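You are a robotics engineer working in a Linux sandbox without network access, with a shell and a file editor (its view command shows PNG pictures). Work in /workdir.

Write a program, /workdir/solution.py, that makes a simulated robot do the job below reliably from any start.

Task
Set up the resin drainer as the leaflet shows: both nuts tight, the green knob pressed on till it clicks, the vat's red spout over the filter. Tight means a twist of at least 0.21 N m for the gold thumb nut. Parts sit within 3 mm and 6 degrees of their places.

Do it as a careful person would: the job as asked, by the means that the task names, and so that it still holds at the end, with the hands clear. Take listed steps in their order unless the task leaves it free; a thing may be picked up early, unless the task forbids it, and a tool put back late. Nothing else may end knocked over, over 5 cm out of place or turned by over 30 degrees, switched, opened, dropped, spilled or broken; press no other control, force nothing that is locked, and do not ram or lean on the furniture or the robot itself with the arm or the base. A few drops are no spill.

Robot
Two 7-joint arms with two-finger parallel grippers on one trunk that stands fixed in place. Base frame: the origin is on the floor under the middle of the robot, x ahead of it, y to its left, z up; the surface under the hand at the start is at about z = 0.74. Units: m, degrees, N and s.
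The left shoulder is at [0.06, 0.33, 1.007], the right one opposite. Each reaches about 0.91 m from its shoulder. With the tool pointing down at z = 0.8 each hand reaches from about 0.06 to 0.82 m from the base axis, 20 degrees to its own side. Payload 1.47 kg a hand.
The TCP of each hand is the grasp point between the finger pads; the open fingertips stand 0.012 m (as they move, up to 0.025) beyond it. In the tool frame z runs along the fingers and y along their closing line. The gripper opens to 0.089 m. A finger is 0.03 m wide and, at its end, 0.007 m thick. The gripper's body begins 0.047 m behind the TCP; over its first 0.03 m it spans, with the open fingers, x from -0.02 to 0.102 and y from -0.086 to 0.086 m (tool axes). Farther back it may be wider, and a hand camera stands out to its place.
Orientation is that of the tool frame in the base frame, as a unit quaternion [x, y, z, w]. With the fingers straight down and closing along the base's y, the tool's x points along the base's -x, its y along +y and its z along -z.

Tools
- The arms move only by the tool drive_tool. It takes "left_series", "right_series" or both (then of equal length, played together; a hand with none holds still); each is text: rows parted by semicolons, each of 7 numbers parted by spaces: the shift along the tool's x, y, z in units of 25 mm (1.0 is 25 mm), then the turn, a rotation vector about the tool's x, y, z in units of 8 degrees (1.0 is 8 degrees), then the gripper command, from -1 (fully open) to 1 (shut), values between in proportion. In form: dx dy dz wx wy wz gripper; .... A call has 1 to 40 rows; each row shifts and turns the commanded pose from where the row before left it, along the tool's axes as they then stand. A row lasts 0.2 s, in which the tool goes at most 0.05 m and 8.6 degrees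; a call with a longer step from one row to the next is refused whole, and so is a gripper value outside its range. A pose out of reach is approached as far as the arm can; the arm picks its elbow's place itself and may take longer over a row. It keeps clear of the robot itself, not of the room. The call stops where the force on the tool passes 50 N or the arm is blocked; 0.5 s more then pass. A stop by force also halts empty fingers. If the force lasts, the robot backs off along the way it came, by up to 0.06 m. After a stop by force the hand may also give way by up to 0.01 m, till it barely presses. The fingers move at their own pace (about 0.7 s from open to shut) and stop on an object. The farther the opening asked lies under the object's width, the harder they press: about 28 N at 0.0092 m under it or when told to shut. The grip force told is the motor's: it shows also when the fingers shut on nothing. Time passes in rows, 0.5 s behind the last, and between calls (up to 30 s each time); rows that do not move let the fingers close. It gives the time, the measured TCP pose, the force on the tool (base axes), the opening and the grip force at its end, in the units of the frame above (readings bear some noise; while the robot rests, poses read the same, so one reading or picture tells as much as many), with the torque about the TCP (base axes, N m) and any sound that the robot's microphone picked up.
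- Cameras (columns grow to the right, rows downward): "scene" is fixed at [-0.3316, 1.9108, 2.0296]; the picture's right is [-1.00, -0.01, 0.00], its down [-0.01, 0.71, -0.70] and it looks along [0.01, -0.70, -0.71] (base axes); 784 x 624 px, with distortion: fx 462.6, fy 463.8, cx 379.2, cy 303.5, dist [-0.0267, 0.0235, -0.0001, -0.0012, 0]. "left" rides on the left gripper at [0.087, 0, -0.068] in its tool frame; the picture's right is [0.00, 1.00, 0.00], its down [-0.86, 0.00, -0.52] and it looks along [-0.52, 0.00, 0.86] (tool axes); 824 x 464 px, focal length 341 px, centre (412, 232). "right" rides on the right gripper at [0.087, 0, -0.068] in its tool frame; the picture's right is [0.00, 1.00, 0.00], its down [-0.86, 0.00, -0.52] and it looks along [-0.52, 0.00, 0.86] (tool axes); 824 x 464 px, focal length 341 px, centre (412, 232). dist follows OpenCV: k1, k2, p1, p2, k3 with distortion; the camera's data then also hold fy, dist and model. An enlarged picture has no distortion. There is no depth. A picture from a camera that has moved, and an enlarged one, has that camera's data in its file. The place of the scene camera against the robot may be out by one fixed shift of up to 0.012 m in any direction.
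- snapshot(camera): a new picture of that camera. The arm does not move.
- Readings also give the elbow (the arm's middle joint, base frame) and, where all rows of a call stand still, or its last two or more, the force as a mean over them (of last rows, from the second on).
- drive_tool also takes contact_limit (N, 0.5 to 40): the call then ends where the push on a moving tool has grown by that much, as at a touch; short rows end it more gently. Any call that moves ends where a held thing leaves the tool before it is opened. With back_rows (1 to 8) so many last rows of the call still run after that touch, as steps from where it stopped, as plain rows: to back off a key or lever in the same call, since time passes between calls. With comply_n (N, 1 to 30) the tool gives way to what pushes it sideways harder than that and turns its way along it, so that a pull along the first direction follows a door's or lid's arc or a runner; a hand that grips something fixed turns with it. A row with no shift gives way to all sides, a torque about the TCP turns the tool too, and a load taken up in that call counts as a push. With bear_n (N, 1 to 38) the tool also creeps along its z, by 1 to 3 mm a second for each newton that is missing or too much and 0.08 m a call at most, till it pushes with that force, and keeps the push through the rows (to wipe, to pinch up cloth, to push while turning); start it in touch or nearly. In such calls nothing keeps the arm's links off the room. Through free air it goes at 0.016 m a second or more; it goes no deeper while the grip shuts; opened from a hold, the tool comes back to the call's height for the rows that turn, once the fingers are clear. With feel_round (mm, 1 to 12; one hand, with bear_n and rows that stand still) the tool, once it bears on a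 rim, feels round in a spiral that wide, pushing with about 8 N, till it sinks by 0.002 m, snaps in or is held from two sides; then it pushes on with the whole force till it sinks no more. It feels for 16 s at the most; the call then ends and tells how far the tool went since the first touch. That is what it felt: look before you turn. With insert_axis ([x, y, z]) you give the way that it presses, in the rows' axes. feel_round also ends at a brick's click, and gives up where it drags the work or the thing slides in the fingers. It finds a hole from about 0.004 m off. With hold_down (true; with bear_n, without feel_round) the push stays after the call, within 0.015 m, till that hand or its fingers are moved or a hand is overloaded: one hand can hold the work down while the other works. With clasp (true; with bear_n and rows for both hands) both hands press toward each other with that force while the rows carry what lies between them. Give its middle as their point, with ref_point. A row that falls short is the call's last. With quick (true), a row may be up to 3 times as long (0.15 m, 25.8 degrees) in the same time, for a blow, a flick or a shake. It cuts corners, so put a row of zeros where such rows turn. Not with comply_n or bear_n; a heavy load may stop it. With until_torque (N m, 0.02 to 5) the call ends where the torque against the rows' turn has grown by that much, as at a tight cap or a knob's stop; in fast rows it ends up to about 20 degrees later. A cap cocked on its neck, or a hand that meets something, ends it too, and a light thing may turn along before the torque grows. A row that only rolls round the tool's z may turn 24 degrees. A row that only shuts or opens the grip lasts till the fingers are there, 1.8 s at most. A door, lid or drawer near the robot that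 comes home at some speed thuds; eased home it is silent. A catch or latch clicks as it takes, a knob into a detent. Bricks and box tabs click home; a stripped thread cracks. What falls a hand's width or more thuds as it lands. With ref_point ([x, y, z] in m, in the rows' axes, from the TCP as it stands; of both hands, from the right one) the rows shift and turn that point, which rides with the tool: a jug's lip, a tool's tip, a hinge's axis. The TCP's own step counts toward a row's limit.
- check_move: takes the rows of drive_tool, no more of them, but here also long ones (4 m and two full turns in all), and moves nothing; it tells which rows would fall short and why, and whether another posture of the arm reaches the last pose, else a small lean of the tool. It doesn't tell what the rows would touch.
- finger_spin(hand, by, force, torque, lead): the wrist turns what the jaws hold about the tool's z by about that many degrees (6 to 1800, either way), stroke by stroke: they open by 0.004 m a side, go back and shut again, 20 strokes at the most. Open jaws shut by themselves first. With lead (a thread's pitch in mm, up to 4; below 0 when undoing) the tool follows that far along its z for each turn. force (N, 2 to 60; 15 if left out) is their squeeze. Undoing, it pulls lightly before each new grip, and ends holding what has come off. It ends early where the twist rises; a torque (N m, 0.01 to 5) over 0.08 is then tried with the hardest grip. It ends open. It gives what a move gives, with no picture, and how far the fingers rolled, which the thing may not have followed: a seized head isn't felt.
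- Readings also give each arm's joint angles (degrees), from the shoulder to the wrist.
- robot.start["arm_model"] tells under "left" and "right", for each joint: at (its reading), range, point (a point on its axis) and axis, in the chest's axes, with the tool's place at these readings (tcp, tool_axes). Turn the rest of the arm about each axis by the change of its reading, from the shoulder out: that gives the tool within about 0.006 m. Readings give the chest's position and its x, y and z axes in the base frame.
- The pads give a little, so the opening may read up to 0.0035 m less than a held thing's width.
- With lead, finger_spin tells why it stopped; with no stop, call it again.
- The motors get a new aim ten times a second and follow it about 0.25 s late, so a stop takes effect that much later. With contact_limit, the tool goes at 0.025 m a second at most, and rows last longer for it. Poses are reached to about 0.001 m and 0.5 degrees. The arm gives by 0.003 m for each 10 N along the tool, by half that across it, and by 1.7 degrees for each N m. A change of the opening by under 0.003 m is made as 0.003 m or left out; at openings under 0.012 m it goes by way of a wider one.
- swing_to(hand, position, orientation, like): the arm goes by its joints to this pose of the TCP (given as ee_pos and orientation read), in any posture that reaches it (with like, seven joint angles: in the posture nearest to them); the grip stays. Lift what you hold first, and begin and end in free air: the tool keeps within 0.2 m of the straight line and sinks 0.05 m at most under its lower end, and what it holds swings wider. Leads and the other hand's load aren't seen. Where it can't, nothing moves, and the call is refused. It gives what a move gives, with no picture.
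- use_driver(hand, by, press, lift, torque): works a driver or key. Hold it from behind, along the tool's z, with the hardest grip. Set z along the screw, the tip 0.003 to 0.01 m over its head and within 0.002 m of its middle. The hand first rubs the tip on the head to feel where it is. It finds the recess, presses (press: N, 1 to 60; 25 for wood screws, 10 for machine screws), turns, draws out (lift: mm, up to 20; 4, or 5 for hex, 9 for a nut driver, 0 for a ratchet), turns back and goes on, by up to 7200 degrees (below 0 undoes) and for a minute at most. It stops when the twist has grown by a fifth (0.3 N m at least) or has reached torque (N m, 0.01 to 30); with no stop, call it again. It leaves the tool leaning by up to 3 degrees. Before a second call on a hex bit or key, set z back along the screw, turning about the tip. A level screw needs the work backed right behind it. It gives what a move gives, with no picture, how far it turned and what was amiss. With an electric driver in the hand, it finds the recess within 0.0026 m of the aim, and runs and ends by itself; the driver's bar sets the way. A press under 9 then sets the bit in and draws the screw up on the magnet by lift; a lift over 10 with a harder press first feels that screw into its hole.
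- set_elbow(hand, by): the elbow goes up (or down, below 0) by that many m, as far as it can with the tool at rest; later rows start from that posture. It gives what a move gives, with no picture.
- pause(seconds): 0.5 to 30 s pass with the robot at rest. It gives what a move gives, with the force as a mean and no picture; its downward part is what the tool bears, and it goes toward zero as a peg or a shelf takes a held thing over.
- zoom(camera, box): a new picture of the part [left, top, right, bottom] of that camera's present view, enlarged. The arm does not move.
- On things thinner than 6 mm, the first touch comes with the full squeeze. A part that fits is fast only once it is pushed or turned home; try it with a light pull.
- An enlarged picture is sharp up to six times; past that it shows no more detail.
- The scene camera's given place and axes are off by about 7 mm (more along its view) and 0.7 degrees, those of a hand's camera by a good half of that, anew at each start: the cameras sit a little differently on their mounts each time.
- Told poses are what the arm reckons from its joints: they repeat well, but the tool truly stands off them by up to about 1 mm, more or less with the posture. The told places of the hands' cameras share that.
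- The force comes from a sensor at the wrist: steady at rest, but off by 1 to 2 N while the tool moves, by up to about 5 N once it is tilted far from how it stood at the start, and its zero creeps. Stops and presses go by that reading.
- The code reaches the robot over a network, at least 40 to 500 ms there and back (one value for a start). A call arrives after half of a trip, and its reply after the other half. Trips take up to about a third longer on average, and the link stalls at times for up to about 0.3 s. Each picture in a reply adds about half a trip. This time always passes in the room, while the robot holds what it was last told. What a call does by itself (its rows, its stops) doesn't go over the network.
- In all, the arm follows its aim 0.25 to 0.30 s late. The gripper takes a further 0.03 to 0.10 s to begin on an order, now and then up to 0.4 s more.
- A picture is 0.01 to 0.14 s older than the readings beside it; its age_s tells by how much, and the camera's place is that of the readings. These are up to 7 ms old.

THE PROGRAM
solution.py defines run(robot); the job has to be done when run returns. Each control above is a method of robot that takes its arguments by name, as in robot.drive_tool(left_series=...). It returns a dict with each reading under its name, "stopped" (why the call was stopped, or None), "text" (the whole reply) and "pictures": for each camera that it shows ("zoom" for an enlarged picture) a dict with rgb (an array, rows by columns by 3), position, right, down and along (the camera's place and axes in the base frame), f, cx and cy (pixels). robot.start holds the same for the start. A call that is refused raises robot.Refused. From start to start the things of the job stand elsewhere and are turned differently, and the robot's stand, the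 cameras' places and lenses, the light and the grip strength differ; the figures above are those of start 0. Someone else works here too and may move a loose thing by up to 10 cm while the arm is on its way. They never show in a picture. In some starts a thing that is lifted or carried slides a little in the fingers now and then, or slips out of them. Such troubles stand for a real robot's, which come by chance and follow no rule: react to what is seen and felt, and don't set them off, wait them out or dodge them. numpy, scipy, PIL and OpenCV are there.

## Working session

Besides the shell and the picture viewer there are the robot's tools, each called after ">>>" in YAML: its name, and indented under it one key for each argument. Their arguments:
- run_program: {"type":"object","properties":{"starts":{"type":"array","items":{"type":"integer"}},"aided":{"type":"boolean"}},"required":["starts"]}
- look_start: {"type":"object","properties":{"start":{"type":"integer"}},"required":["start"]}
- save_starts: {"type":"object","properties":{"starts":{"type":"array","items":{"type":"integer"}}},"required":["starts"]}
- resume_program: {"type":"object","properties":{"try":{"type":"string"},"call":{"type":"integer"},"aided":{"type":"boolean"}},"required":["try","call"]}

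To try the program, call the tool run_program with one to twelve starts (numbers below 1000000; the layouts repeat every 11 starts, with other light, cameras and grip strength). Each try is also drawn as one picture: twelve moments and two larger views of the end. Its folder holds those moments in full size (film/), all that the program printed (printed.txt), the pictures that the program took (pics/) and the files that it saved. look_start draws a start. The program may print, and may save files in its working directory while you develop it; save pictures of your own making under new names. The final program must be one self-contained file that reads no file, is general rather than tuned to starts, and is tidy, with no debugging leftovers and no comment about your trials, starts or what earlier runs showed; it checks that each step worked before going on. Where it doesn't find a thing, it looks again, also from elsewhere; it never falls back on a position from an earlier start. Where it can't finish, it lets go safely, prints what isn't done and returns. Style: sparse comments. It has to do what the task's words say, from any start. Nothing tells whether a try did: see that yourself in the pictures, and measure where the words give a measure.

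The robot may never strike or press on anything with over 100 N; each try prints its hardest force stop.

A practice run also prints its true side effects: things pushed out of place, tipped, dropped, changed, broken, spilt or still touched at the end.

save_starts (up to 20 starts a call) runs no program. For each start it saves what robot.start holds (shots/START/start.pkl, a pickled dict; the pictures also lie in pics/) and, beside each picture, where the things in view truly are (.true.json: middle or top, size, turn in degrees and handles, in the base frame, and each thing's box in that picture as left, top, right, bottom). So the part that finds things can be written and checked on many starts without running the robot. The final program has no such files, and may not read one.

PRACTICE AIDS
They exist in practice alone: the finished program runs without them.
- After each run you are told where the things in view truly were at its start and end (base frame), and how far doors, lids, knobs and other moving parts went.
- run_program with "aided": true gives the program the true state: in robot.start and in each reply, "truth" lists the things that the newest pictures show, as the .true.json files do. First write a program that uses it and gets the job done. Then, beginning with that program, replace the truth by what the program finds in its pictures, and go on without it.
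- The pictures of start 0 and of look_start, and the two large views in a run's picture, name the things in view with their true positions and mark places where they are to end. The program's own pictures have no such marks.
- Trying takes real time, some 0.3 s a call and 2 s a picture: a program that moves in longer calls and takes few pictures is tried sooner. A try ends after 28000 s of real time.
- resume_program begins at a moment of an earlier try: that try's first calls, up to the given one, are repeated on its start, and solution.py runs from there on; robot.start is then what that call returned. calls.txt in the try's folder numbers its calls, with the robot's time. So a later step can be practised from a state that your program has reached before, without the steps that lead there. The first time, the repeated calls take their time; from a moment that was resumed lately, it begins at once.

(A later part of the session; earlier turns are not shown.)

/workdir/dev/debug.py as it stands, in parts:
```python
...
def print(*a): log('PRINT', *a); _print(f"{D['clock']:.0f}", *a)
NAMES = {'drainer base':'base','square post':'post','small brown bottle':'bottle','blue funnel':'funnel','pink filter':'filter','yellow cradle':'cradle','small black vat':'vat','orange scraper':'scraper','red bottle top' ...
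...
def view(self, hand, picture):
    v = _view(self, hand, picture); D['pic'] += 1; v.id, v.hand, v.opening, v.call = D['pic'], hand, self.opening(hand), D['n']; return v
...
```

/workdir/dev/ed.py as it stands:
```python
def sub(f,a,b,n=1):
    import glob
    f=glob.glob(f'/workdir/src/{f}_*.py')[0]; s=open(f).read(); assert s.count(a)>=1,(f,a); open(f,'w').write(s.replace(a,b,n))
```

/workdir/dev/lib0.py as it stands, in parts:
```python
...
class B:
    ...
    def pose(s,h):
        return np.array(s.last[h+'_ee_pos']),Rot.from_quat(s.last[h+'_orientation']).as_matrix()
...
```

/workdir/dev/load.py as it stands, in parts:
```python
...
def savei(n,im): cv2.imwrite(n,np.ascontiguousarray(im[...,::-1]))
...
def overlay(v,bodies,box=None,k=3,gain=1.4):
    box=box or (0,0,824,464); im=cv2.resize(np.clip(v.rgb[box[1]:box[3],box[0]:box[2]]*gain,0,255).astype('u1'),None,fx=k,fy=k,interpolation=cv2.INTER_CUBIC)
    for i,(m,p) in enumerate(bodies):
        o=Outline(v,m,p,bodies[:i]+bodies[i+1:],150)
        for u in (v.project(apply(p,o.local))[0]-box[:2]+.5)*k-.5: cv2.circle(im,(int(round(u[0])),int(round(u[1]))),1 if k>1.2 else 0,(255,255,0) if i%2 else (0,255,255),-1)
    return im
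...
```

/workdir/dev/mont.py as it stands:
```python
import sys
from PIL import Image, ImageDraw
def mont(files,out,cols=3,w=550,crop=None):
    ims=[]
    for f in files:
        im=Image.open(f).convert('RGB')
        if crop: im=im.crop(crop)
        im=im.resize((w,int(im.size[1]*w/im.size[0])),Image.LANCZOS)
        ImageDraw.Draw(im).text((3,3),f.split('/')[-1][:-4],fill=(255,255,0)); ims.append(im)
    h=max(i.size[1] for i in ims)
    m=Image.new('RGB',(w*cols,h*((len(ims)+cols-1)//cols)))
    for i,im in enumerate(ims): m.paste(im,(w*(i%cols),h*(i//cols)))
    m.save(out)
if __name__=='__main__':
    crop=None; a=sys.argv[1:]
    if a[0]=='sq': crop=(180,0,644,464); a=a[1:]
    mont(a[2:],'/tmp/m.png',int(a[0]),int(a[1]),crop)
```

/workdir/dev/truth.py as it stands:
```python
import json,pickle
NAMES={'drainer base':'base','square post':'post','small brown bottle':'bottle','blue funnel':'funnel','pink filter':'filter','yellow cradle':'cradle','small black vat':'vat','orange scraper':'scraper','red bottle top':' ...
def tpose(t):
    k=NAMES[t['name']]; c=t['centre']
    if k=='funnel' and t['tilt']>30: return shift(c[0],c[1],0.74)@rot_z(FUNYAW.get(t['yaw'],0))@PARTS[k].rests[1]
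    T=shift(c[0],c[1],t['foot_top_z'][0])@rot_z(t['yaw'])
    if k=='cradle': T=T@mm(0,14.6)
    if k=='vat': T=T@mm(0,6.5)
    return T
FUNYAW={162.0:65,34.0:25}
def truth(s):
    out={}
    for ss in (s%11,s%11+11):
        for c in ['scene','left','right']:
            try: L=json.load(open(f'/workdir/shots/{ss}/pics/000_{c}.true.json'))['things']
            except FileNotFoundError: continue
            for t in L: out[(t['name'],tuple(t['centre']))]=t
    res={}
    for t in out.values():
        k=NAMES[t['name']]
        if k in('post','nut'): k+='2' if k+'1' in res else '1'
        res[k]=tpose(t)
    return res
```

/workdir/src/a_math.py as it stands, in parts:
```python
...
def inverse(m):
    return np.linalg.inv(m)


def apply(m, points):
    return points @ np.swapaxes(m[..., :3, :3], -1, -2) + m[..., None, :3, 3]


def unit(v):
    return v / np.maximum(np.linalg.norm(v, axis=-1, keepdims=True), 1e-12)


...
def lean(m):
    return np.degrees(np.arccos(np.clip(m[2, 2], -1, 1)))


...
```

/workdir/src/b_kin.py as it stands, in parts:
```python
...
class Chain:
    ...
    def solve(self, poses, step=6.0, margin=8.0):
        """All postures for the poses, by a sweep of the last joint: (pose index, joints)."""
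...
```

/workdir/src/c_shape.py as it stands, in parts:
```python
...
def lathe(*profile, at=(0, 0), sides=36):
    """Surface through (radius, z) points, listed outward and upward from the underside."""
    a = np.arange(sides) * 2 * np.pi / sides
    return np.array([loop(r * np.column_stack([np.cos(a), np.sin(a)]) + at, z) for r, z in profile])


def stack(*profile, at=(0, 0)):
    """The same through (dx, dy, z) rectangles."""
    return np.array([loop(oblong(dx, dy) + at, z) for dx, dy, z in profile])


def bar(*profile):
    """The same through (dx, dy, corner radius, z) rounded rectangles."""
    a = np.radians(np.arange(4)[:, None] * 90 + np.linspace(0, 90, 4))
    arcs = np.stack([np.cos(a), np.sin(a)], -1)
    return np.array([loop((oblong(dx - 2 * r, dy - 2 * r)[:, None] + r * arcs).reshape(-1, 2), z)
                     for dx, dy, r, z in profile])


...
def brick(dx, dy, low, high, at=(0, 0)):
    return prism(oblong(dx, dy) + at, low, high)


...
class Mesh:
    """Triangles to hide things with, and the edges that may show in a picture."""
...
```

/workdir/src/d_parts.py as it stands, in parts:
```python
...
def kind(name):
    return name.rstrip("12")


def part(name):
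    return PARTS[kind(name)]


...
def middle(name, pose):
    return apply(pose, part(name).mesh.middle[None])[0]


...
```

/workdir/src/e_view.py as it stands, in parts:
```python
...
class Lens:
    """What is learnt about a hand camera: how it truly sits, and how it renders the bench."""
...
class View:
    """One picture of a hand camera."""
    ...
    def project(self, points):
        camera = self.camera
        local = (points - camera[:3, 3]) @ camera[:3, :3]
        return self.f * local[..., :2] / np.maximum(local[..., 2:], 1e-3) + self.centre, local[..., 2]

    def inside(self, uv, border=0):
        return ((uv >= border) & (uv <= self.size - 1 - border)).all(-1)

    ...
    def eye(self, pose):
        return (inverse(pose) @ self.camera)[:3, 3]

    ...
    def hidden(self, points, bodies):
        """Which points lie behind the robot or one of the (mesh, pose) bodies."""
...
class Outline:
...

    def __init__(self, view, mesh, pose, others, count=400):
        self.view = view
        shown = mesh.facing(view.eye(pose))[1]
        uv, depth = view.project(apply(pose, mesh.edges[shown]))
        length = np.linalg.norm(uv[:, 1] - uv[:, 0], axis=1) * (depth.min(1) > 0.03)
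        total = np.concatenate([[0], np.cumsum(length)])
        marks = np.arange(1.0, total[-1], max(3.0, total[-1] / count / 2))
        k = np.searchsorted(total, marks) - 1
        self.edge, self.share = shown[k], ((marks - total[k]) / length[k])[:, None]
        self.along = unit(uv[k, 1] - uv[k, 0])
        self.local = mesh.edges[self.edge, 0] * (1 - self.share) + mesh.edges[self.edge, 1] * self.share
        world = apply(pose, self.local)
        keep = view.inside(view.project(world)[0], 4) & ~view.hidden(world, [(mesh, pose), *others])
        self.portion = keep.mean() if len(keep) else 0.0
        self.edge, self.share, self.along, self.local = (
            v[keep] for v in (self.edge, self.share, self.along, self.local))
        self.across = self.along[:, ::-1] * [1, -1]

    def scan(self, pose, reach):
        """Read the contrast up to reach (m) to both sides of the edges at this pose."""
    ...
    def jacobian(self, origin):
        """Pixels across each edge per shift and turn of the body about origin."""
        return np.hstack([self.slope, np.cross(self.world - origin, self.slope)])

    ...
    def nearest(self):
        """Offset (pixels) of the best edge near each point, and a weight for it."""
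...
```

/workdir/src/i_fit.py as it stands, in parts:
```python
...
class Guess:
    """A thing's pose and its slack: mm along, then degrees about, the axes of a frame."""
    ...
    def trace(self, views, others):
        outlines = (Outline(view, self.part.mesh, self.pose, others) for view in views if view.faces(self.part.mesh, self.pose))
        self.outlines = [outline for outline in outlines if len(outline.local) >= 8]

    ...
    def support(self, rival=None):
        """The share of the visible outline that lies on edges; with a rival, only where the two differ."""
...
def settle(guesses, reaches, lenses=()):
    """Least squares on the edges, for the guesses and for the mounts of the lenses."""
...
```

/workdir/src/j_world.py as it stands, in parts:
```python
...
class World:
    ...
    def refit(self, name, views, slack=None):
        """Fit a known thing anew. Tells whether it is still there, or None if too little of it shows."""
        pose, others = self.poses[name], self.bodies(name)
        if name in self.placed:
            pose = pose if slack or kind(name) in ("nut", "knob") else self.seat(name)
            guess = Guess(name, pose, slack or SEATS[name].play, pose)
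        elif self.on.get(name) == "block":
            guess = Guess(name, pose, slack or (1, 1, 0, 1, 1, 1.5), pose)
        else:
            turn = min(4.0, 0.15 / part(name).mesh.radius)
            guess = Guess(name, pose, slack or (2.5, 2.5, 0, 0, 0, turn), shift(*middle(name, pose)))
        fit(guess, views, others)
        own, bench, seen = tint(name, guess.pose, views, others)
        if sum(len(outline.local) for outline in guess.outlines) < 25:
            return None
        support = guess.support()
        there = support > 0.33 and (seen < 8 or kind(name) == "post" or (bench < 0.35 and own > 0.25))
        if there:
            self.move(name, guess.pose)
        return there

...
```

```bash
cd /workdir && ls runs/013_start4/pics | grep -v json | sed -n 10,24p | tr '\n' ' '; cat >> dev/load.py <<'E'

def rview(run,k):
    """view k of a run like '013_4'; .d holds the state after it was used"""
    folder=f"/workdir/runs/{run.replace('_','_start')}"; f=glob.glob(f'{folder}/v{k:03d}.pkl')
    if not f: return None
    d=pickle.load(open(f[0],'rb')); t=d['told']
    g=glob.glob(f"{folder}/pics/{d['call']:03d}_*.png")
    if not g: return None
    lens=Lens(); lens.mount=d['mount']; lens.green=d['green']
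    v=View(dict(rgb=cv2.imread(g[0])[...,::-1].copy(),position=t[:3,3],right=t[:3,0],down=t[:3,1],along=t[:3,2],f=d['f'],cx=d['centre'][0]+.5,cy=d['centre'][1]+.5),lens,d['tool'],d['opening'],d['arm'])
    v.hand,v.opening,v.d,v.k,v.run=d['hand'],d['opening'],d,k,run; v.zoomed=d['f']>360
    return v
def rmeta(run):
    return {int(f[-7:-4]):pickle.load(open(f,'rb')) for f in sorted(glob.glob(f"/workdir/runs/{run.replace('_','_start')}/v*.pkl"))}
def true_of(d,name,near):
    ts=[t for t in d['truth'] if NAMES.get(t['name'])==kind(name)]
    return min(ts,key=lambda t:np.linalg.norm(np.array(t['centre'])-near)) if ts else None
E
cat > dev/t_held0.py <<'E'
exec(open('/workdir/dev/load.py').read())
np.set_printoptions(precision=1)
for run in sys.argv[1:]:
    last=None
    for k,d in rmeta(run).items():
        if not d['held']: last=None; continue
        n,p,g=d['held']; t=true_of(d,n,d['tool'][:3,3])
        if not t: continue
        c=apply(inverse(d['tool']),np.array([t['centre']]))[0]*1000
        if last is None or last[0]!=n:
            last=(n,c); print(); print(run,k,n,'g',g,c,'est-true',middle(n,p)*1000-c,end=' | ')
        elif np.abs(c-last[1]).max()>1.6: print(k,c-last[1],end=' '); last=(n,c)
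E
python3 dev/t_held0.py 013_0 013_4 013_7 013_9
```

```text
020_left.png 026_left.png 029_left.png 031_left.png 034_left.png 041_left.png 043_zoom.png 046_zoom.png 050_zoom.png 057_left.png 062_left.png 064_left.png 067_left.png 069_left.png 073_left.png 
013_0 13 funnel g 4 [-17.2  -0.2  31.4] est-true [-0.2 -0.1  0.3] | 
013_0 19 post2 g 2 [-10.4   0.7  61.5] est-true [-1.3 -0.5  0.2] | 
013_0 25 cap g 14 [-3.2  1.2 24.8] est-true [-0.3 -1.1  1.1] | 
013_0 32 scraper g 0 [-2.2  0.3 47.6] est-true [ 2.  -0.3 -0.1] | 
013_0 67 scraper g 2 [-12.2   0.6  47.9] est-true [ 0.9 -1.   0.4] | 
013_0 74 bottle g 0 [-0.3 -0.4 14.2] est-true [-0.2  0.  -0.1] | 
013_0 82 spindle g 0 [ 0.1  0.4 40.2] est-true [-1.1 -0.9  0.6] | 
013_0 95 funnel g 0 [-2.2  0.1 30.7] est-true [ 0.7 -0.5  0.5] | 
013_0 102 roll g 0 [-0.8  0.6 38.7] est-true [-1.1 -0.2  0.1] | 
013_0 109 filter g 0 [-2.1  0.1 31.1] est-true [ 1.  -0.3 -0.2] | 
013_0 116 knob g 3 [11.8 -0.7 18. ] est-true [ 0.3  0.2 -1.7] | 
013_0 142 knob g 0 [-2.4  1.1 17. ] est-true [ 1.3 -1.2  0.6] | 
013_0 151 post1 g 1 [11.5  0.5 61.5] est-true [-0.1 -1.   0.7] | 
013_0 158 post2 g 0 [-1.6 -0.2 59.2] est-true [-0.4  0.1  0.5] | 
013_0 167 cradle g 0 [46.6  0.1  4. ] est-true [-0.3 -0.5 -0.5] | 170 [-1.6  0.3  0.3] 184 [ 1.3 -0.  -9.8] 187 [ 0.4 -1.6 -3.9] 
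013_0 193 nut1 g 2 [-7.1 -0.  24.4] est-true [1.2 0.5 1. ] | 
013_0 216 nut2 g 0 [-0.6  0.9 22.2] est-true [-0.5 -1.4  0.7] | 
013_0 239 vat g 3 [-0.4 70.9 18.7] est-true [ 0.7 -0.8  0.2] | 
013_4 13 cap g 13 [-3.6 -0.9 27.6] est-true [ 7.7  0.9 -1.8] | 16 [-0.5  0.4 -1.7] 
013_4 22 scraper g 0 [-0.7  0.2 47. ] est-true [ 1.6 -0.1 -0. ] | 
013_4 29 bottle g 6 [-12.3  -0.2  15. ] est-true [0.2 0.2 0.4] | 
013_4 36 spindle g 0 [ 1.2 -0.2 40.8] est-true [-1.2  0.1  0.5] | 
013_4 44 funnel g 4 [-16.3  -1.   31.7] est-true [-0.3  0.8  0.2] | 
013_4 52 roll g 0 [ 0.7 -0.6 39.1] est-true [-0.2  1.   0.2] | 62 [-2.1 -0.2 -0.7] 
013_4 74 filter g 0 [-0.1 -0.3 31.1] est-true [ 0.2  0.4 -0.2] | 
013_4 81 knob g 1 [ 4.6  0.3 20.1] est-true [ 0.3 -0.2  0.2] | 
013_4 107 post1 g 0 [-1.1 -0.9 59.6] est-true [0.9 0.9 0.4] | 
013_4 114 post2 g 0 [ 0.4 -0.3 58.8] est-true [-0.4  0.2  0.5] | 
013_4 122 cradle g 0 [46.2  0.6  2.3] est-true [ 0.  -0.4 -0.2] | 
013_4 136 nut1 g 0 [ 1.5  0.1 22.5] est-true [-1.   0.4  0.7] | 
013_4 156 nut2 g 2 [-4.6  0.4 25.1] est-true [-1.2 -0.8  0.5] | 157 [-0.7 -2.   1.4] 158 [ 0.5  2.1 -1. ] 
013_4 175 vat g 3 [ 2.1 70.4 18.8] est-true [-2.1 -0.   0.2] | 176 [-3.  -0.7  1.7] 177 [ 2.6  0.3 -1.4] 
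013_7 13 cap g 0 [ 1.1 -0.8 18.6] est-true [-1.1  0.7  1.2] | 
013_7 20 scraper g 0 [-0.  -0.1 47.4] est-true [-0.   0.6  0. ] | 
013_7 42 bottle g 3 [10.7  0.3 15.4] est-true [-3.3 -0.4  1.4] | 
013_7 50 spindle g 6 [-25.3  -0.9  37. ] est-true [-0.4  1.2  0.8] | 
013_7 58 funnel g 3 [16.9  0.8 33.5] est-true [-0.  -1.2 -1. ] | 
013_7 65 roll g 2 [-9.4 -0.6 41.5] est-true [-3.2  0.5  0. ] | 68 [-5.3  0.2 -3. ] 
013_7 74 filter g 0 [ 1.1 -0.6 31.5] est-true [-0.9  1.1  0. ] | 
013_7 81 knob g 6 [-11.6   0.3  17.6] est-true [0.4 0.2 0.6] | 
013_7 95 post1 g 0 [ 0.4  0.3 59. ] est-true [-0.8  0.   0.5] | 
013_7 102 post2 g 2 [-10.8  -0.6  61. ] est-true [-0.8  1.   0.4] | 
013_7 109 cradle g 7 [-46.2   0.3   3.4] est-true [-0.4  0.1 -1. ] | 
013_7 117 nut1 g 0 [ 2.1 -0.5 21.8] est-true [-2.4  0.   0.6] | 
013_7 134 nut2 g 1 [ 7.5 -0.7 23.5] est-true [-2.9 -0.   1.5] | 
013_7 155 vat g 3 [ 2.  70.9 18.1] est-true [-1.9 -0.  -0.2] | 
013_9 13 cap g 0 [-1.2  0.6 18.3] est-true [ 0.4 -1.4  1. ] | 
013_9 20 scraper g 0 [-2.5  1.1 47.5] est-true [ 2.5 -1.5 -0.1] | 22 [ 2.1  0.4 -1. ] 
013_9 28 bottle g 0 [ 1.9  0.6 14.1] est-true [-0.8 -1.3 -0.3] | 
013_9 35 spindle g 4 [-17.6   0.8  42.3] est-true [-0.  -1.6  0.2] | 
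013_9 44 funnel g 5 [21.6  1.2 26.9] est-true [ 3.1 -2.2 -1.2] | 45 [ 1.7 -2.6  1.1] 
013_9 55 roll g 2 [-11.    0.9  41.7] est-true [-0.3 -0.8  0.2] | 62 [-2.  -0.4 -1.5] 64 [-2.4  0.5 -0.7] 
013_9 72 filter g 0 [ 0.8  1.4 31.3] est-true [-0.7 -2.3 -0.1] | 
013_9 79 knob g 4 [-10.    1.1  17.8] est-true [ 2.  -2.4  1.6] | 80 [1.  1.8 1. ] 
013_9 88 post1 g 0 [ 1.2  1.3 58.8] est-true [-0.9 -1.9  0.5] | 
013_9 95 post2 g 0 [ 2.5  0.7 60.3] est-true [-1.3 -1.3 -0.4] | 
013_9 103 cradle g 7 [-44.8   0.4   3.6] est-true [-1.1 -0.9 -1.3] | 
013_9 110 nut1 g 0 [-0.8  0.1 22.5] est-true [-0.1 -0.6  0.6] | 
013_9 128 nut2 g 2 [-3.3  0.5 25.4] est-true [-1.6 -1.   0.2] | 
013_9 145 vat g 70 [-33.7  39.6  39.1] est-true [-0.5  0.4 -0.3] | 
```

```bash
cd /workdir && python3 dev/mont.py sq 3 520 runs/013_start0/v03[234]_*.jpg runs/013_start7/v02[013]_*.jpg  runs/013_start0/v11[6789]_*.jpg | head; python3 dev/lg.py 013_7 84 104 -a | cut -c1-150
```

```text
 85.1 #46 drive l 7 p [493.9 170.1 905.1] F [0.0 0.1 -0.6] w 12.8 27.3 q
 85.1 > insert ==
 87.0 #47 swing l p [ 429.4 70.2 1058.9] F [0.2 0.0 -0.7] w 12.8 27.8 [34 -5 0 108 2 78 74]
 88.4 #48 swing l p [441.9 -34.3 909.6] F [0.0 0.2 -0.4] w 12.8 27.8 [48 14 -6 109 3 57 103]
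 88.4 held v21 scraper [0.0 0.0] 102 d[-0.1 -0.4 0. ] 0.9deg T[ 0.3 -0.9 0.2] tilt 0.8/1 yaw 0.1
 88.4 refit v21 base True [0.92] 475 tint 1.00 0.00 50 d[ 1.1 -0.4 0. ] 0.1deg T[-0.6 -1.2 -0. ] yaw -0.5
 89.9 #50 drive l 3 {5} p [443. -35.8 896.8] F [0.1 0.0 -0.3] w 12.8 27.9 q
 89.9 held v22 scraper [0.0 0.0] 289 d[ 1. -0.1 -0.1] 2.1deg T[0.1 0.8 0.5] tilt 1.8/0 yaw -0.3
 89.9 refit v22 base True [1.0] 102 tint 0.93 0.00 8 d[0.2 0.3 0. ] 0.0deg T[-0.4 -0.9 -0. ] yaw -0.5
 91.0 #52 drive l 1 p [443.7 -35.2 902.9] F [-0.2 0.1 -0.5] w 12.8 27.9 q
 92.1 #53 drive l 2 {5} p [443.3 -34.9 896.3] F [-0.1 0.2 -0.2] w 12.8 27.8 q
 92.1 held v23 scraper [0.73 0.0] 288 d[ 1. 0.1 -2.5] 4.3deg T[0.6 1.6 2.5] tilt 3.9/2 yaw 0.3
 92.1 refit v23 base True [1.0] 97 tint 0.90 0.00 8 d[-0.1 0.1 0. ] 0.0deg T[-0.5 -0.8 -0. ] yaw -0.5
 93.3 #55 drive l 1 p [441.3 -39.3 901.2] F [0.0 0.1 -0.3] w 12.8 28.0 q
 94.4 #56 drive l 2 {5} p [440.2 -38.7 892.8] F [-0.4 0.0 -0.3] w 12.8 27.7 q
 94.4 held v24 scraper [0.0 0.0] 275 d[ 0.1 -0.1 -0. ] 0.2deg T[0.7 1.5 3.1] tilt 0.2/2 yaw 0.4
 94.4 refit v24 base True [0.98] 102 tint 1.00 0.00 7 d[0.1 0.3 0. ] 0.0deg T[-0.4 -0.5 -0. ] yaw -0.4
 95.6 #58 drive l 1 p [441.4 -38.3 892.1] F [-0.3 -0.1 -0.2] w 12.8 27.9 q
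 97.4 #59 drive l 6 {5} p [441.2 -38.7 884. ] F [-0.7 -0.5 -0.4] w 12.8 28.3 q
 99.1 #60 drive l 5 {5} p [441.6 -38.4 866.4] F [0.3 0.3 -0.1] w 12.8 28.1 q
 100.4 #61 drive l 5 {5} p [441.4 -38. 864.4] F [-0.2 0.5 0.4] w 12.8 27.9 STOP4 
 100.4 < lower height 3.7 off [0.2 0.2]
 101.9 #62 drive l 6 {11} p [442.3 -38.8 864.1] F [0.2 0.5 -0.3] w 12.8 27.7 STOP5 
 101.9 < lower height 3.4 off [ 0.8 -0. ]
```

View /tmp/m.png

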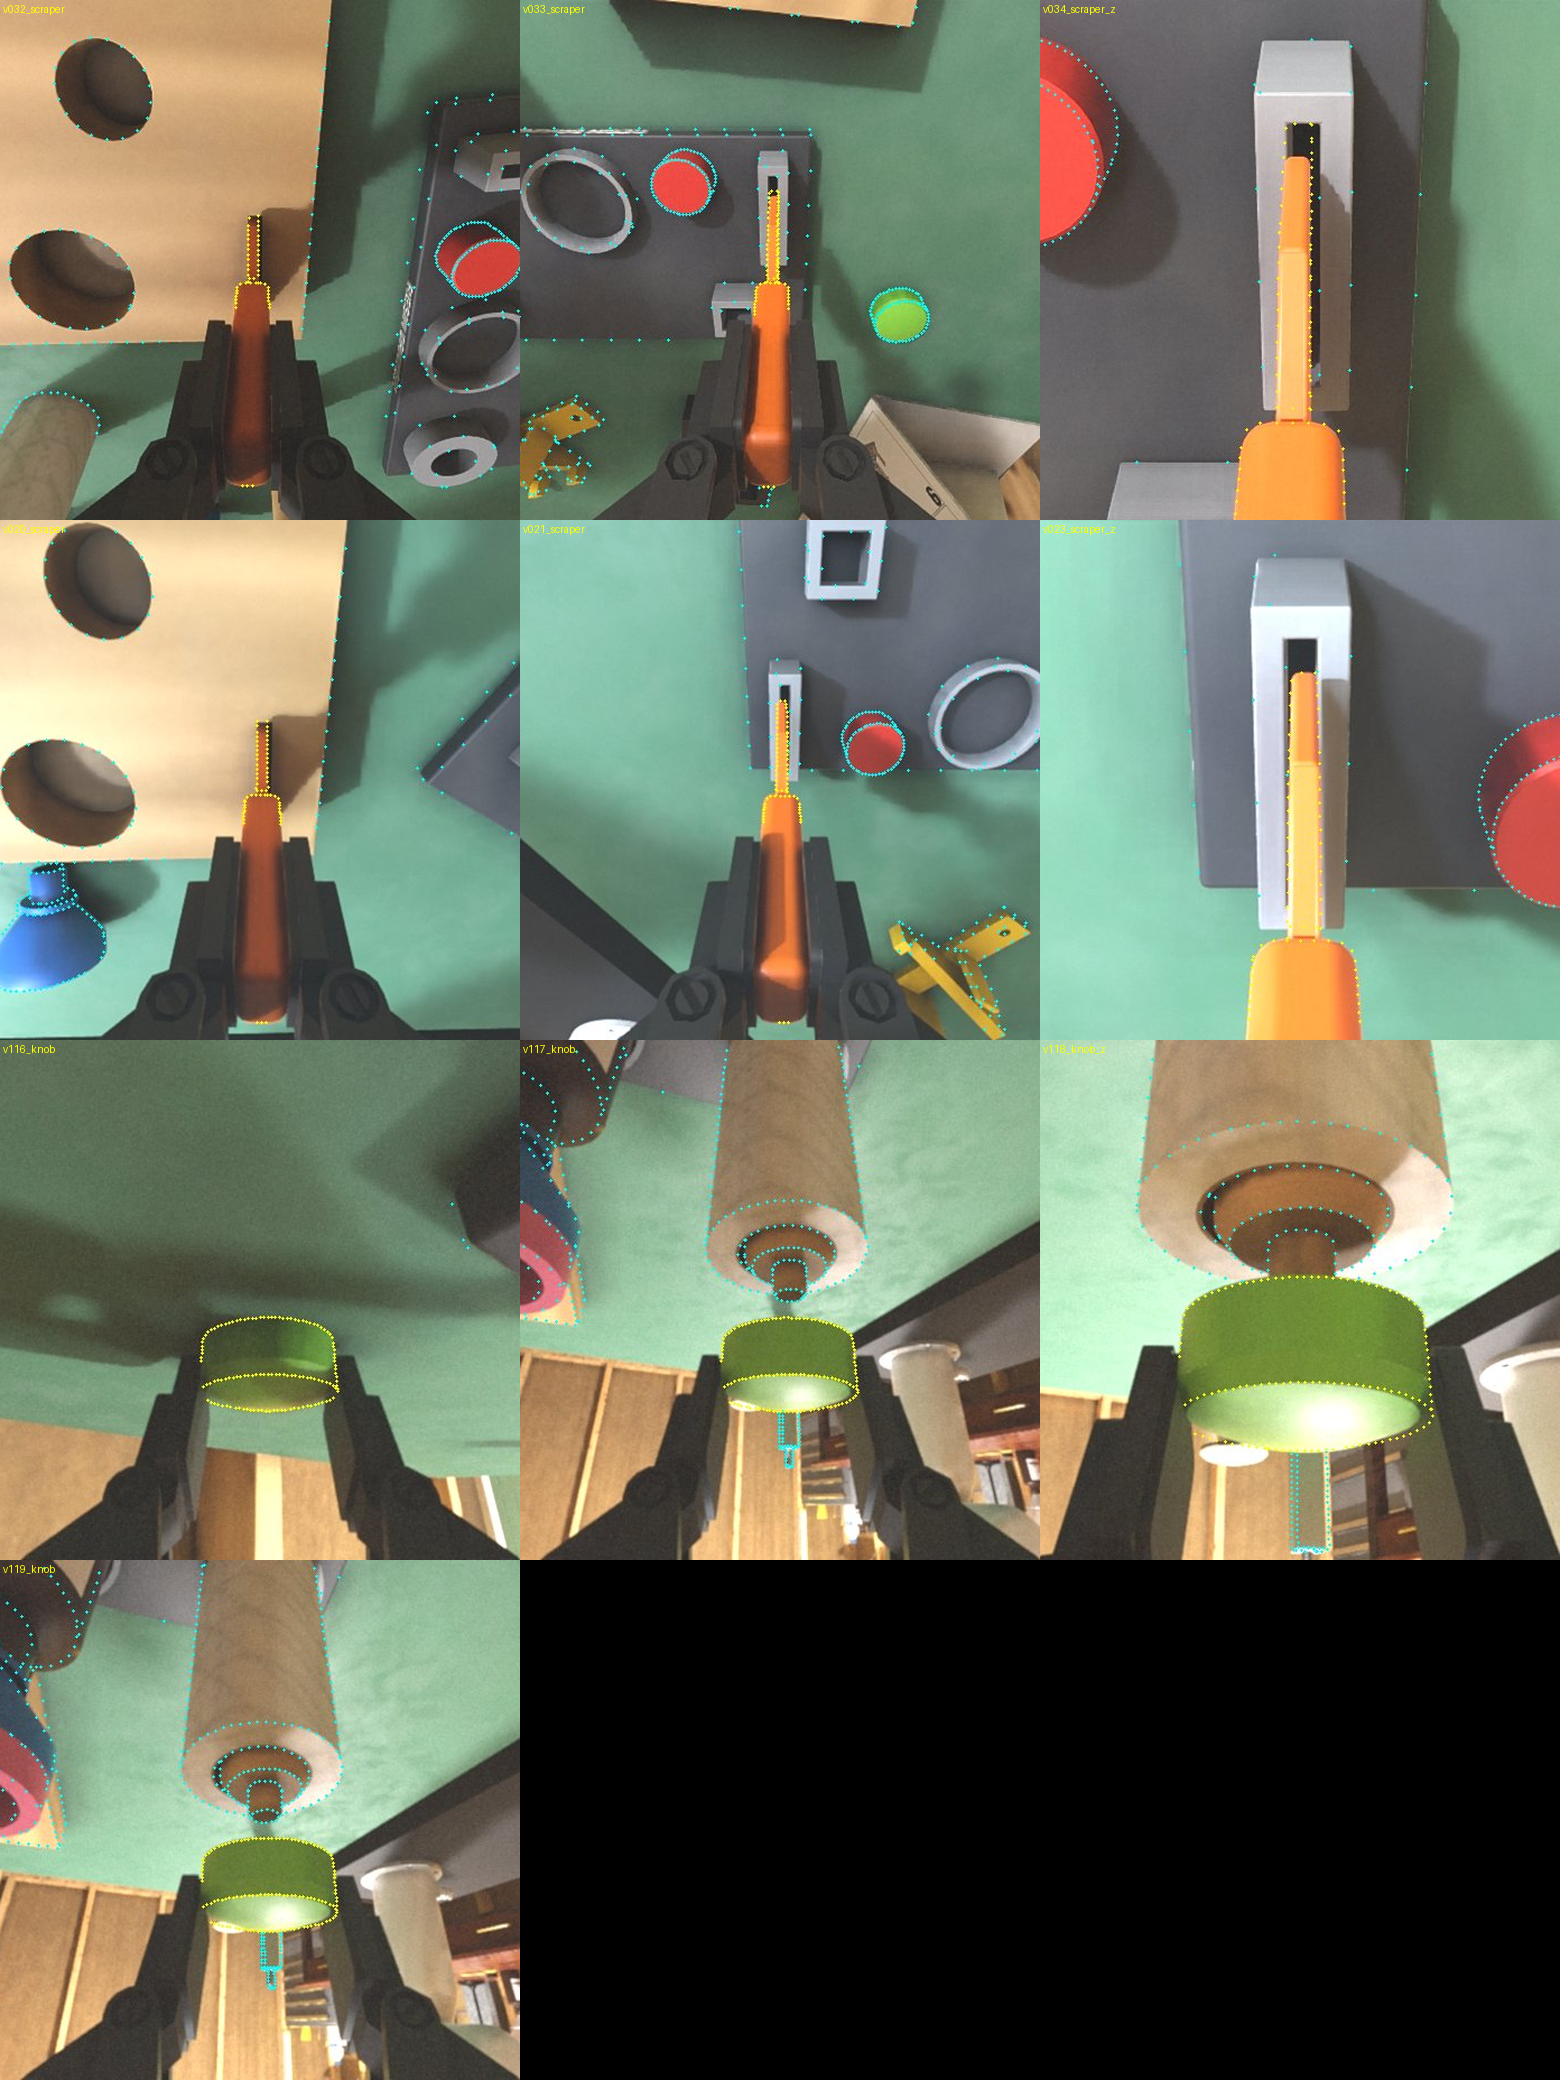

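```bash
cd /workdir && ls dev; cat dev/t_shape.py 2>/dev/null | head -70
```

```text
S.pkl
build.py
bundle.py
debug.py
ed.py
exp0.py
fake.py
kin0.py
lg.py
lib0.py
load.py
mont.py
plan_view.py
rect.py
s0.py
shapefit.py
shapes_p.py
t_dry.py
t_held0.py
t_plan.py
t_sim.py
t_survey.py
t_wrench.py
truth.py
```

```bash
cd /workdir && cat dev/shapefit.py | head -70; head -c 1500 dev/shapes_p.py
```

```text
exec(open('/workdir/dev/load.py').read()); exec(open('dev/s0.py').read())
P0={ (k[:-1]+str(int(k[-1])+1) if k[:-1] in('post','nut') else k.rstrip('0')):v for k,v in POSE0.items()}
SH={
'scraper':([4,50,35,22,54,13,22,2.5,123.5],lambda t,w,z1,w2,z2,dx,dy,r,top:Mesh(stack((0,0,0),(t,w,0),(t,w,z1),(t,w2,z2),(0,0,z2)),bar((0,0,0,z2),(dx-3,dy-3,1,z2),(dx,dy,2.5,z2+2),(dx,dy,2.5,top-2),(dx-1.5,dy-1.5,2,top-.6),(dx-4,dy-4,1,top),(0,0,0,top)))),
'spindle':([16,129,14,132,6,141.5,4.7,143],lambda r,z1,r2,z2,rp,z3,r3,top:Mesh(lathe((0,0),(r,0),(r,z1),(r2,z2),(rp,z2),(rp,z3),(r3,top),(0,top)))),
'cap':([16.5,17.2,15.5,18.2],lambda r,z1,r2,top:Mesh(lathe((0,0),(r,0),(r,z1),(r2,top),(0,top)))),
'knob':([21,14,20,15.5],lambda r,z1,r2,z2:Mesh(lathe((0,0),(r,0),(r,z1),(r2,z2),(11,z2+2.3),(0,z2+3)))),
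'nut':([13.9,4,14,4.2],lambda r,z1,top,ri:Mesh(lathe((ri,0),(8,0),(8,z1),(r,z1),(r,top),(ri,top),(ri,0)))),
'funnel':([8.8,18,15,21.3,11.5,30,45.2,55.2,27.6],lambda a,b,c,d,e,r,f,top,ri:Mesh(lathe((0,0),(a,0),(a,b),(c,b),(c,d),(e,d),(r,f),(r,top),(ri,top),(ri,46),(8,21)))),
'bottle':([27,70,13.5,80,100,10.1],lambda r,z1,n,z2,top,ri:Mesh(lathe((0,0),(r,0),(r,z1),(n,z2),(n,top),(ri,top),(ri,60)))),
'filter':([26.7,27,30,38,24.4,18,18],lambda a,b,r,top,ri,c,d:Mesh(lathe((0,0),(10,0),(24,d),(a,d),(a,b),(r,b),(r,top),(ri,top),(ri,c),(0,5)))),
'post':([19.5,162,3.8,183.5],lambda w,h,r,top:Mesh(brick(w,w,0,h),lathe((0,h),(r,h),(r,top),(0,top),sides=18))),
'roll':([29,110,17.4],lambda r,h,ri:Mesh(lathe((ri,0),(r,0),(r,h),(ri,h),(ri,0)))),
'vat':([92,140,27,68,116,3.3,26,13,13,19,20],lambda a,b,h,c,d,f,sw,sl,s0,s1,x:Mesh(stack((0,0,0),(a,b,0),(a,b,h),(c,d,h),(c,d,f),(0,0,f)),brick(sw,sl,s0,s1,(0,-70-sl/2)))),
'leaflet':([-97,0,41,264,420],lambda y0,z0,y1,z1,w:Mesh(slab([(y0,z0),(y0+2,z0),(y1+2,z1),(y1,z1)],0,w))),
}
names=sys.argv[1:]; groups={n:[] for n in names}
for s in (0,2,3,4,5,7,8,10):
    vs,T=survey(s); P,M,lo,hi=pickle.load(open(f'/tmp/w{s}.pkl','rb')); vs[0].lens.mount,vs[1].lens.mount=M
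    if s==0: L0={'left':vs[0].lens,'right':vs[1].lens}; W0=P
    for n,p in P.items():
        if kind(n) in names and lean(p)<10 and (kind(n)!='vat' or abs(wrap(heading(p)-heading(T['vat'])))<9):
            groups[kind(n)].append((Guess(n,p,(2,2,0,1,1,2) if kind(n) in IN_BLOCK else (2,2,0,0,0,2)),vs,[(part(k).mesh,q) for k,q in P.items() if k!=n]))
def lv(f): return lview(f,L0[pickle.load(open(f,'rb'))['hand']])
for k in names:
    p=np.array(SH[k][0],float); f=SH[k][1]; G=groups[k]; n={'nut':'nut2','post':'post1'}.get(k,k); close=[]
    part(k).mesh=f(*p)
    if k!='leaflet':
        blk=[(part('block').mesh,W0['block'])]; inb=k in IN_BLOCK
        a=lv(f'runs/009_start0/{n}_pre.pkl'); g=fit(Guess(n,P0[n],(2,2,0,1,1,2) if inb else (2,2,0,0,0,2)),[a],blk); close=[(g,[a],blk)]
        if k!='roll':
            b=lv(f'runs/009_start0/{n}_held.pkl'); h=fit(Guess(n,shift(0,0,0.05)@g.pose,(2,2,0.5,1,1,2) if inb else (2,2,0.5,0.3,0.3,2)),[b],[]); close.append((h,[b],[]))
            for t in ('over','rim'):
                c=lv(f'runs/009_start0/{n}_{t}.pkl'); close.append((fit(Guess(n,c.tool@inverse(b.tool)@h.pose,(1,1,0.5,.5,.5,1)),[c],[]),[c],[]))
    G=G+close*2
    for it in range(7):
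        m=f(*p); part(k).mesh=m; ms=[f(*(p+0.01*e)) for e in np.eye(len(p))]; H=np.eye(len(p))*0.3; r=np.zeros(len(p)); reach=(0.02 if k=='leaflet' else 0.003) if it<3 else 0.0015
        for g,vs,oth in G:
            g.trace(vs,oth); settle([g],(reach,)); A=[];B=[];W=[]
            for o in g.outlines:
                o.scan(g.pose,reach); d,w=o.nearest(); nz=np.hypot(0.4,reach/8*o.scale)
                J=np.stack([(((x.edges[o.edge,0]*(1-o.share)+x.edges[o.edge,1]*o.share-o.local)@g.pose[:3,:3].T)*o.slope).sum(1)/0.01 for x in ms],1)
                A.append(np.hstack([J,o.jacobian(g.origin)@g.basis])/nz[:,None]);B.append(d/nz);W.append(w/(1+(d/nz)**2/3)**1.5*min(.5,np.sqrt(12/len(d))))
            if not A: continue
            A,B,W=map(np.concatenate,(A,B,W)); N=A.T*W@A; v=A.T*W@B; q=len(p); D=np.linalg.inv(N[q:,q:]+np.eye(6))
            H+=N[:q,:q]-N[:q,q:]@D@N[q:,:q]; r+=v[:q]-N[:q,q:]@D@(v[q:]-g.moved)
        p=p+np.linalg.solve(H,r)
    print(k,p.round(1).tolist(),np.sqrt(np.diag(np.linalg.inv(H))).round(2),[round(float(g.support()),2) for g,_,_ in G[:-len(close) or None]],flush=True)
    ims=[]
    for x,(v,),oth in close:
        uv=v.project(apply(x.pose,m.points))[0]; c=(uv.min(0)+uv.max(0))/2; r=min(231,(uv.max(0)-uv.min(0)).max()/2+10); c=np.clip(c,r,v.size-r-1)
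        box=tuple(int(t) for t in (*(c-r),*(c+r))); ims.append(cv2.resize(overlay(v,[(m,x.pose)],box,470/(2*r),1.3),(470,470)))
    if ims: savei(f'/tmp/sh_{k}.png',np.hstack(ims[:2]))
P0={
'base':dict(lx=280,ly=160,h=12,sx=-121,sy=-37,sox=16,soy=63,six=5.5,siy=53,sh=42,px=-65,py=-48,pr=12.5,ph=24,bx=0,by=-35,bo=31.5,bi=28.5,bh=26,rx=96,ry=-35,ro=29.5,ri=16.5,rh=30,kx=92,ky=45,ko=32,ki=21.5,kh=42),
'block':dict(lx=250,ly=150,h=34,ax=20,ay=-35,ar=28,bx=-75,by=-35,br=10.5,cx=50,cy=48,cr=17,p1=-85,p2=-20,py=45,pw=21.5,sx=105,sy=-27,sw=6,sl=52),
'cradle':dict(lx=214,ly=36,h=8,hx=92,hr=4.7,rx=29,rt=14,y0=-72,y1=44,z1=59,ya=-58,za=8,yb=-64,zb=20,yc=-74,zc=15,gx=52,gt=5,gy0=-12,gy1=16,gz=59),
'vat':dict(lx=92,ly=140,h=28,ix=66,iy=114,fl=3,sw=24,sl=13,s0=13,s1=20),
'bottle':dict(r=27,h1=68,rn=14,h2=80,h=100,ri=10.5),
'funnel':dict(rs=9.5,h1=16,rc=14,h2=20,r2=11,h3=46,r=30,h=55,ri=28),
'filter':dict(r=30,h1=24,h=38,ri=24,h2=24),
'spindle':dict(r=16,h1=130,rp=7,h=143),
'roll':dict(r=29,ri=17.5,h=110),
'cap':dict(r=16.5,h=19,c=1),
'knob':dict(r=21,h=19,c=3,c2=3),
'nut':dict(r=13.8,h=14.5,ri=4),
'post':dict(w=20,h1=163,rp=4,h=183),
'scraper':dict(bt=4.5,bw=50,h1=30,w2=22,h2=50,ht=13,hw=22,h=124),
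}
from types import SimpleNamespace as NS
def hole(r,z,at): return lathe((r+.5,z),(r,z),(r,z-3),at=at)
def build(n,d):
    p=NS(**d)
    if n=='base':
        ring=lambda x,y,o,i,h: lathe((0,p.h),(o,p.h),(o,h),(i,h),(i,p.h),(0,p.h+.01),at=(x,y))
        sock=lambda x,y,ox,oy,ix,iy,h: stack((0,0,p.h),(ox,oy,p.h),(ox,oy,h),(ix,iy,h),(ix,iy,p.h),at=(x,y))
        return Mesh(brick(p.lx,p.ly,0,p.h),sock(p.sx,p.sy,p.sox,p.soy,p.six,p.siy,p.sh),lathe((0,p.h),(p.pr,p.h),(p.pr,p.ph),(
```

```bash
cd /workdir && grep -n "portion\|\.share\|\.edge\b" src/*.py | grep -v "^src/e_view" ; cat > /tmp/e.py <<'E'
exec(open('/workdir/dev/ed.py').read())
sub('e','''        marks = np.arange(1.0, total[-1], max(3.0, total[-1] / count / 2))
        k = np.searchsorted(total, marks) - 1
        self.edge, self.share = shown[k], ((marks - total[k]) / length[k])[:, None]
        self.along = unit(uv[k, 1] - uv[k, 0])
        self.local = mesh.edges[self.edge, 0] * (1 - self.share) + mesh.edges[self.edge, 1] * self.share
        world = apply(pose, self.local)
        keep = view.inside(view.project(world)[0], 4) & ~view.hidden(world, [(mesh, pose), *others])
        self.portion = keep.mean() if len(keep) else 0.0
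        self.edge, self.share, self.along, self.local = (
            v[keep] for v in (self.edge, self.share, self.along, self.local))
''','''        marks = np.arange(1.0, total[-1], max(3.0, total[-1] / 8000))
        k = np.searchsorted(total, marks) - 1
        share = ((marks - total[k]) / length[k])[:, None]
        local = mesh.edges[shown[k], 0] * (1 - share) + mesh.edges[shown[k], 1] * share
        world = apply(pose, local)
        keep = np.flatnonzero(view.inside(view.project(world)[0], 4))
        keep = keep[::len(keep) // count + 1]
        keep = keep[~view.hidden(world[keep], [(mesh, pose), *others])]
        self.edge, self.share = shown[k[keep]], share[keep]
        self.local, self.along = local[keep], unit(uv[k[keep], 1] - uv[k[keep], 0])
''')
sub('e','count=400','count=900')
sub('j','''        there = support > 0.33 and (seen < 8 or kind(name) == "post" or (bench < 0.35 and own > 0.25))
''','''        there = bool(support > 0.33 and (seen < 8 or kind(name) == "post" or (bench < 0.35 and own > 0.25)))
''')
E
python3 /tmp/e.py
cat > dev/shape2.py <<'E'
exec(open('/workdir/dev/load.py').read())
SH={
'scraper':([4,49.5,36,22,56,12.2,20.4,124],lambda t,w,z1,w2,z2,dx,dy,top:Mesh(stack((0,0,0),(t,w,0),(t,w,z1),(t,w2,z2),(0,0,z2)),bar((0,0,0,z2),(dx-3,dy-3,1,z2),(dx,dy,2.5,z2+2),(dx,dy,2.5,top-2),(dx-1.5,dy-1.5,2,top-.6),(dx-4,dy-4,1,top),(0,0,0,top)))),
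'spindle':([16,128,13.2,132.4,6,141.4,4.8,143.1],lambda r,z1,r2,z2,rp,z3,r3,top:Mesh(lathe((0,0),(r,0),(r,z1),(r2,z2),(rp,z2),(rp,z3),(r3,top),(0,top)))),
'cap':([16.5,18.2],lambda r,top:Mesh(lathe((0,0),(r,0),(r,top),(0,top)))),
'knob':([20.6,20.4,15.8,11,18.2,19],lambda r,r1,z1,r2,z2,top:Mesh(lathe((0,0),(r,0),(r1,z1),(r2,z2),(0,top)))),
'nut':([13.9,5,14.3,4,8],lambda r,z1,top,ri,rb:Mesh(lathe((ri,0),(rb,0),(rb,z1),(r,z1),(r,top),(ri,top),(ri,0)))),
'funnel':([8.8,18,15,21.3,11.5,30,45.2,55.2,27.6],lambda a,b,c,d,e,r,f,top,ri:Mesh(lathe((0,0),(a,0),(a,b),(c,b),(c,d),(e,d),(r,f),(r,top),(ri,top),(ri,46),(8,21)))),
'bottle':([27,70,13.5,80,100,10.1],lambda r,z1,n,z2,top,ri:Mesh(lathe((0,0),(r,0),(r,z1),(n,z2),(n,top),(ri,top),(ri,60)))),
'filter':([27,27,30.1,38.2,24.2,18.5,18],lambda a,b,r,top,ri,c,d:Mesh(lathe((0,0),(10,0),(24,d),(a,d),(a,b),(r,b),(r,top),(ri,top),(ri,c),(0,5)))),
'post':([19.6,161.8,3.7,183],lambda w,h,r,top:Mesh(brick(w,w,0,h),lathe((0,h),(r,h),(r,top),(0,top),sides=18))),
'roll':([29,29,110,17.4],lambda r0,r,h,ri:Mesh(lathe((ri,0),(r0,0),(r,h),(ri,h),(ri,0)))),
'vat':([92,140,27.2,68,116,3.3,28,13,14,18],lambda a,b,h,c,d,f,sw,sl,s0,s1:Mesh(stack((0,0,0),(a,b,0),(a,b,h),(c,d,h),(c,d,f),(0,0,f)),brick(sw,sl,s0,s1,(0,-70-sl/2)))),
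}
if os.path.exists('/tmp/sh_extra.py') if (os:=__import__('os')) else 0: exec(open('/tmp/sh_extra.py').read())
mode=sys.argv[1]; names=sys.argv[2:]; RUNS=['013_0','013_4','013_7','013_9']; META={r:rmeta(r) for r in RUNS}
for k in names:
    p=np.array(SH[k][0],float); f=SH[k][1]; G=[]
    for r in RUNS:
        c=[]
        for i,d in META[r].items():
            ent=[(n,q,False) for n,q in d['poses'].items() if kind(n)==k] if mode!='held' else []
            if d['held'] and kind(d['held'][0])==k and mode!='rest': ent.append((d['held'][0],d['tool']@d['held'][1],True))
            for n,q,h in ent:
                t=true_of(d,n,middle(n,q)); cam=d['told']; loc=(middle(n,q)-cam[:3,3])@cam[:3,:3]
                if not t or np.linalg.norm(middle(n,q)-t['centre'])>0.0028 or abs(lean(q)-t['tilt'])>2.5: continue
                uv=loc[:2]/loc[2]*d['f']+d['centre']
                if 0<loc[2]<0.12+1.5*part(k).mesh.radius and 0<uv[0]<824 and 0<uv[1]<464: c.append((i,n,q,h))
        for i,n,q,h in c[::len(c)//9+1]:
            v=rview(r,i); d=v.d; oth=[(part(m).mesh,x) for m,x in d['poses'].items() if m!=n]
            if d['held'] and not h: v.screens.append((part(d['held'][0]).mesh,d['tool']@d['held'][1]))
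            G.append((Guess(n,q,(1.5,1.5,0.5,.4,.4,1)),[v],oth))
    for it in range(6):
        m=f(*p); part(k).mesh=m; ms=[f(*(p+0.01*e)) for e in np.eye(len(p))]; H=np.eye(len(p))*0.3; r=np.zeros(len(p)); reach=0.002 if it<3 else 0.001
        for g,vs,oth in G:
            g.trace(vs,oth); settle([g],(reach,)); A=[];B=[];W=[]
            for o in g.outlines:
                o.scan(g.pose,reach); d,w=o.nearest(); nz=np.hypot(0.4,reach/8*o.scale)
                J=np.stack([(((x.edges[o.edge,0]*(1-o.share)+x.edges[o.edge,1]*o.share-o.local)@g.pose[:3,:3].T)*o.slope).sum(1)/0.01 for x in ms],1)
                A.append(np.hstack([J,o.jacobian(g.origin)@g.basis])/nz[:,None]);B.append(d/nz);W.append(w/(1+(d/nz)**2/3)**1.5*min(.5,np.sqrt(12/len(d))))
            if not A: continue
            A,B,W=map(np.concatenate,(A,B,W)); N=A.T*W@A; v=A.T*W@B; q=len(p); D=np.linalg.inv(N[q:,q:]+np.eye(6))
            H+=N[:q,:q]-N[:q,q:]@D@N[q:,:q]; r+=v[:q]-N[:q,q:]@D@(v[q:]-g.moved)
        p=p+np.linalg.solve(H,r)
    print(k,len(G),'was',SH[k][0],'now',p.round(1).tolist(),np.sqrt(np.diag(np.linalg.inv(H))).round(2),'sup',np.percentile([g.support() for g,_,_ in G],[10,50,90]).round(2),flush=True)
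    ims=[]
    for x,(v,),oth in sorted(G,key=lambda g:-sum(len(o.local) for o in g[0].outlines))[::max(1,len(G)//6)][:4]:
        uv=v.project(apply(x.pose,m.points))[0]; c=(uv.min(0)+uv.max(0))/2; r=min(231,(uv.max(0)-uv.min(0)).max()/2+10); c=np.clip(c,r,v.size-r-1)
        box=tuple(int(t) for t in (*(c-r),*(c+r))); ims.append(cv2.resize(overlay(v,[(m,x.pose)],box,470/(2*r),1.3),(470,470)))
    if ims: savei(f'/tmp/sh_{k}.png',np.hstack(ims))
E
export OMP_NUM_THREADS=1; (python3 dev/shape2.py all scraper spindle cap knob nut vat & python3 dev/shape2.py all funnel bottle filter post; python3 dev/shape2.py held roll;  python3 dev/shape2.py rest roll; wait)
```

```text
src/g_plan.py:52:        along = np.stack([stroke.poses(poses, share) for share in stroke.shares(0.012)], 1)
src/g_plan.py:98:                for share in stroke.shares(0.03):
src/g_plan.py:143:            for share in stroke.shares(0.02):Traceback (most recent call last):
  File "/workdir/dev/shape2.py", line 30, in <module>
    v=rview(r,i); d=v.d; oth=[(part(m).mesh,x) for m,x in d['poses'].items() if m!=n]
                    ^^^
AttributeError: 'NoneType' object has no attribute 'd'
Traceback (most recent call last):
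  File "/workdir/dev/shape2.py", line 30, in <module>
    v=rview(r,i); d=v.d; oth=[(part(m).mesh,x) for m,x in d['poses'].items() if m!=n]
                    ^^^
AttributeError: 'NoneType' object has no attribute 'd'
Traceback (most recent call last):
  File "/workdir/dev/shape2.py", line 30, in <module>
    v=rview(r,i); d=v.d; oth=[(part(m).mesh,x) for m,x in d['poses'].items() if m!=n]
                    ^^^
AttributeError: 'NoneType' object has no attribute 'd'
Traceback (most recent call last):
  File "/workdir/dev/shape2.py", line 30, in <module>
    v=rview(r,i); d=v.d; oth=[(part(m).mesh,x) for m,x in d['poses'].items() if m!=n]
                    ^^^
AttributeError: 'NoneType' object has no attribute 'd'
```

```bash
cd /workdir && python3 - <<'E'
exec(open('/workdir/dev/load.py').read())
for r in ('013_4','013_0'):
  M=rmeta(r); print([(k,d['call'],bool(glob.glob(f"runs/{r.replace('_','_start')}/pics/{d['call']:03d}_*png"))) for k,d in M.items()][::7])
E
ls runs/013_start4/pics/*.png | tail -3; du -sh runs/013*; df -h /workdir | tail -1
```

```text
[(10, 22, False), (17, 42, False), (24, 63, False), (31, 85, False), (38, 109, False), (45, 132, True), (52, 152, False), (59, 177, False), (66, 207, False), (73, 233, False), (80, 255, False), (87, 276, False), (94, 298, False), (101, 322, False), (108, 342, False), (115, 365, False), (122, 387, False), (129, 408, False), (136, 432, False), (143, 456, False), (150, 494, False), (157, 528, False), (164, 549, False), (171, 591, False), (178, 621, True)]
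[(10, 19, False), (17, 41, False), (24, 60, True), (31, 82, True), (38, 104, False), (45, 138, False), (52, 164, True), (59, 190, False), (66, 221, True), (73, 244, False), (80, 267, False), (87, 286, True), (94, 309, False), (101, 331, False), (108, 354, False), (115, 377, False), (122, 397, False), (129, 421, False), (136, 441, True), (143, 467, False), (150, 491, False), (157, 513, False), (164, 541, True), (171, 559, False), (178, 583, False), (185, 609, True), (192, 635, False), (199, 656, False), (206, 720, False), (213, 794, False), (220, 812, False), (227, 836, False), (234, 874, False), (241, 903, True)]
runs/013_start4/pics/661_right.png
runs/013_start4/pics/663_right.png
runs/013_start4/pics/671_right.png
140M	runs/013_start0
90M	runs/013_start4
74M	runs/013_start7
91M	runs/013_start9
/dev/vda        252G  3.0G   79G   4% /
```

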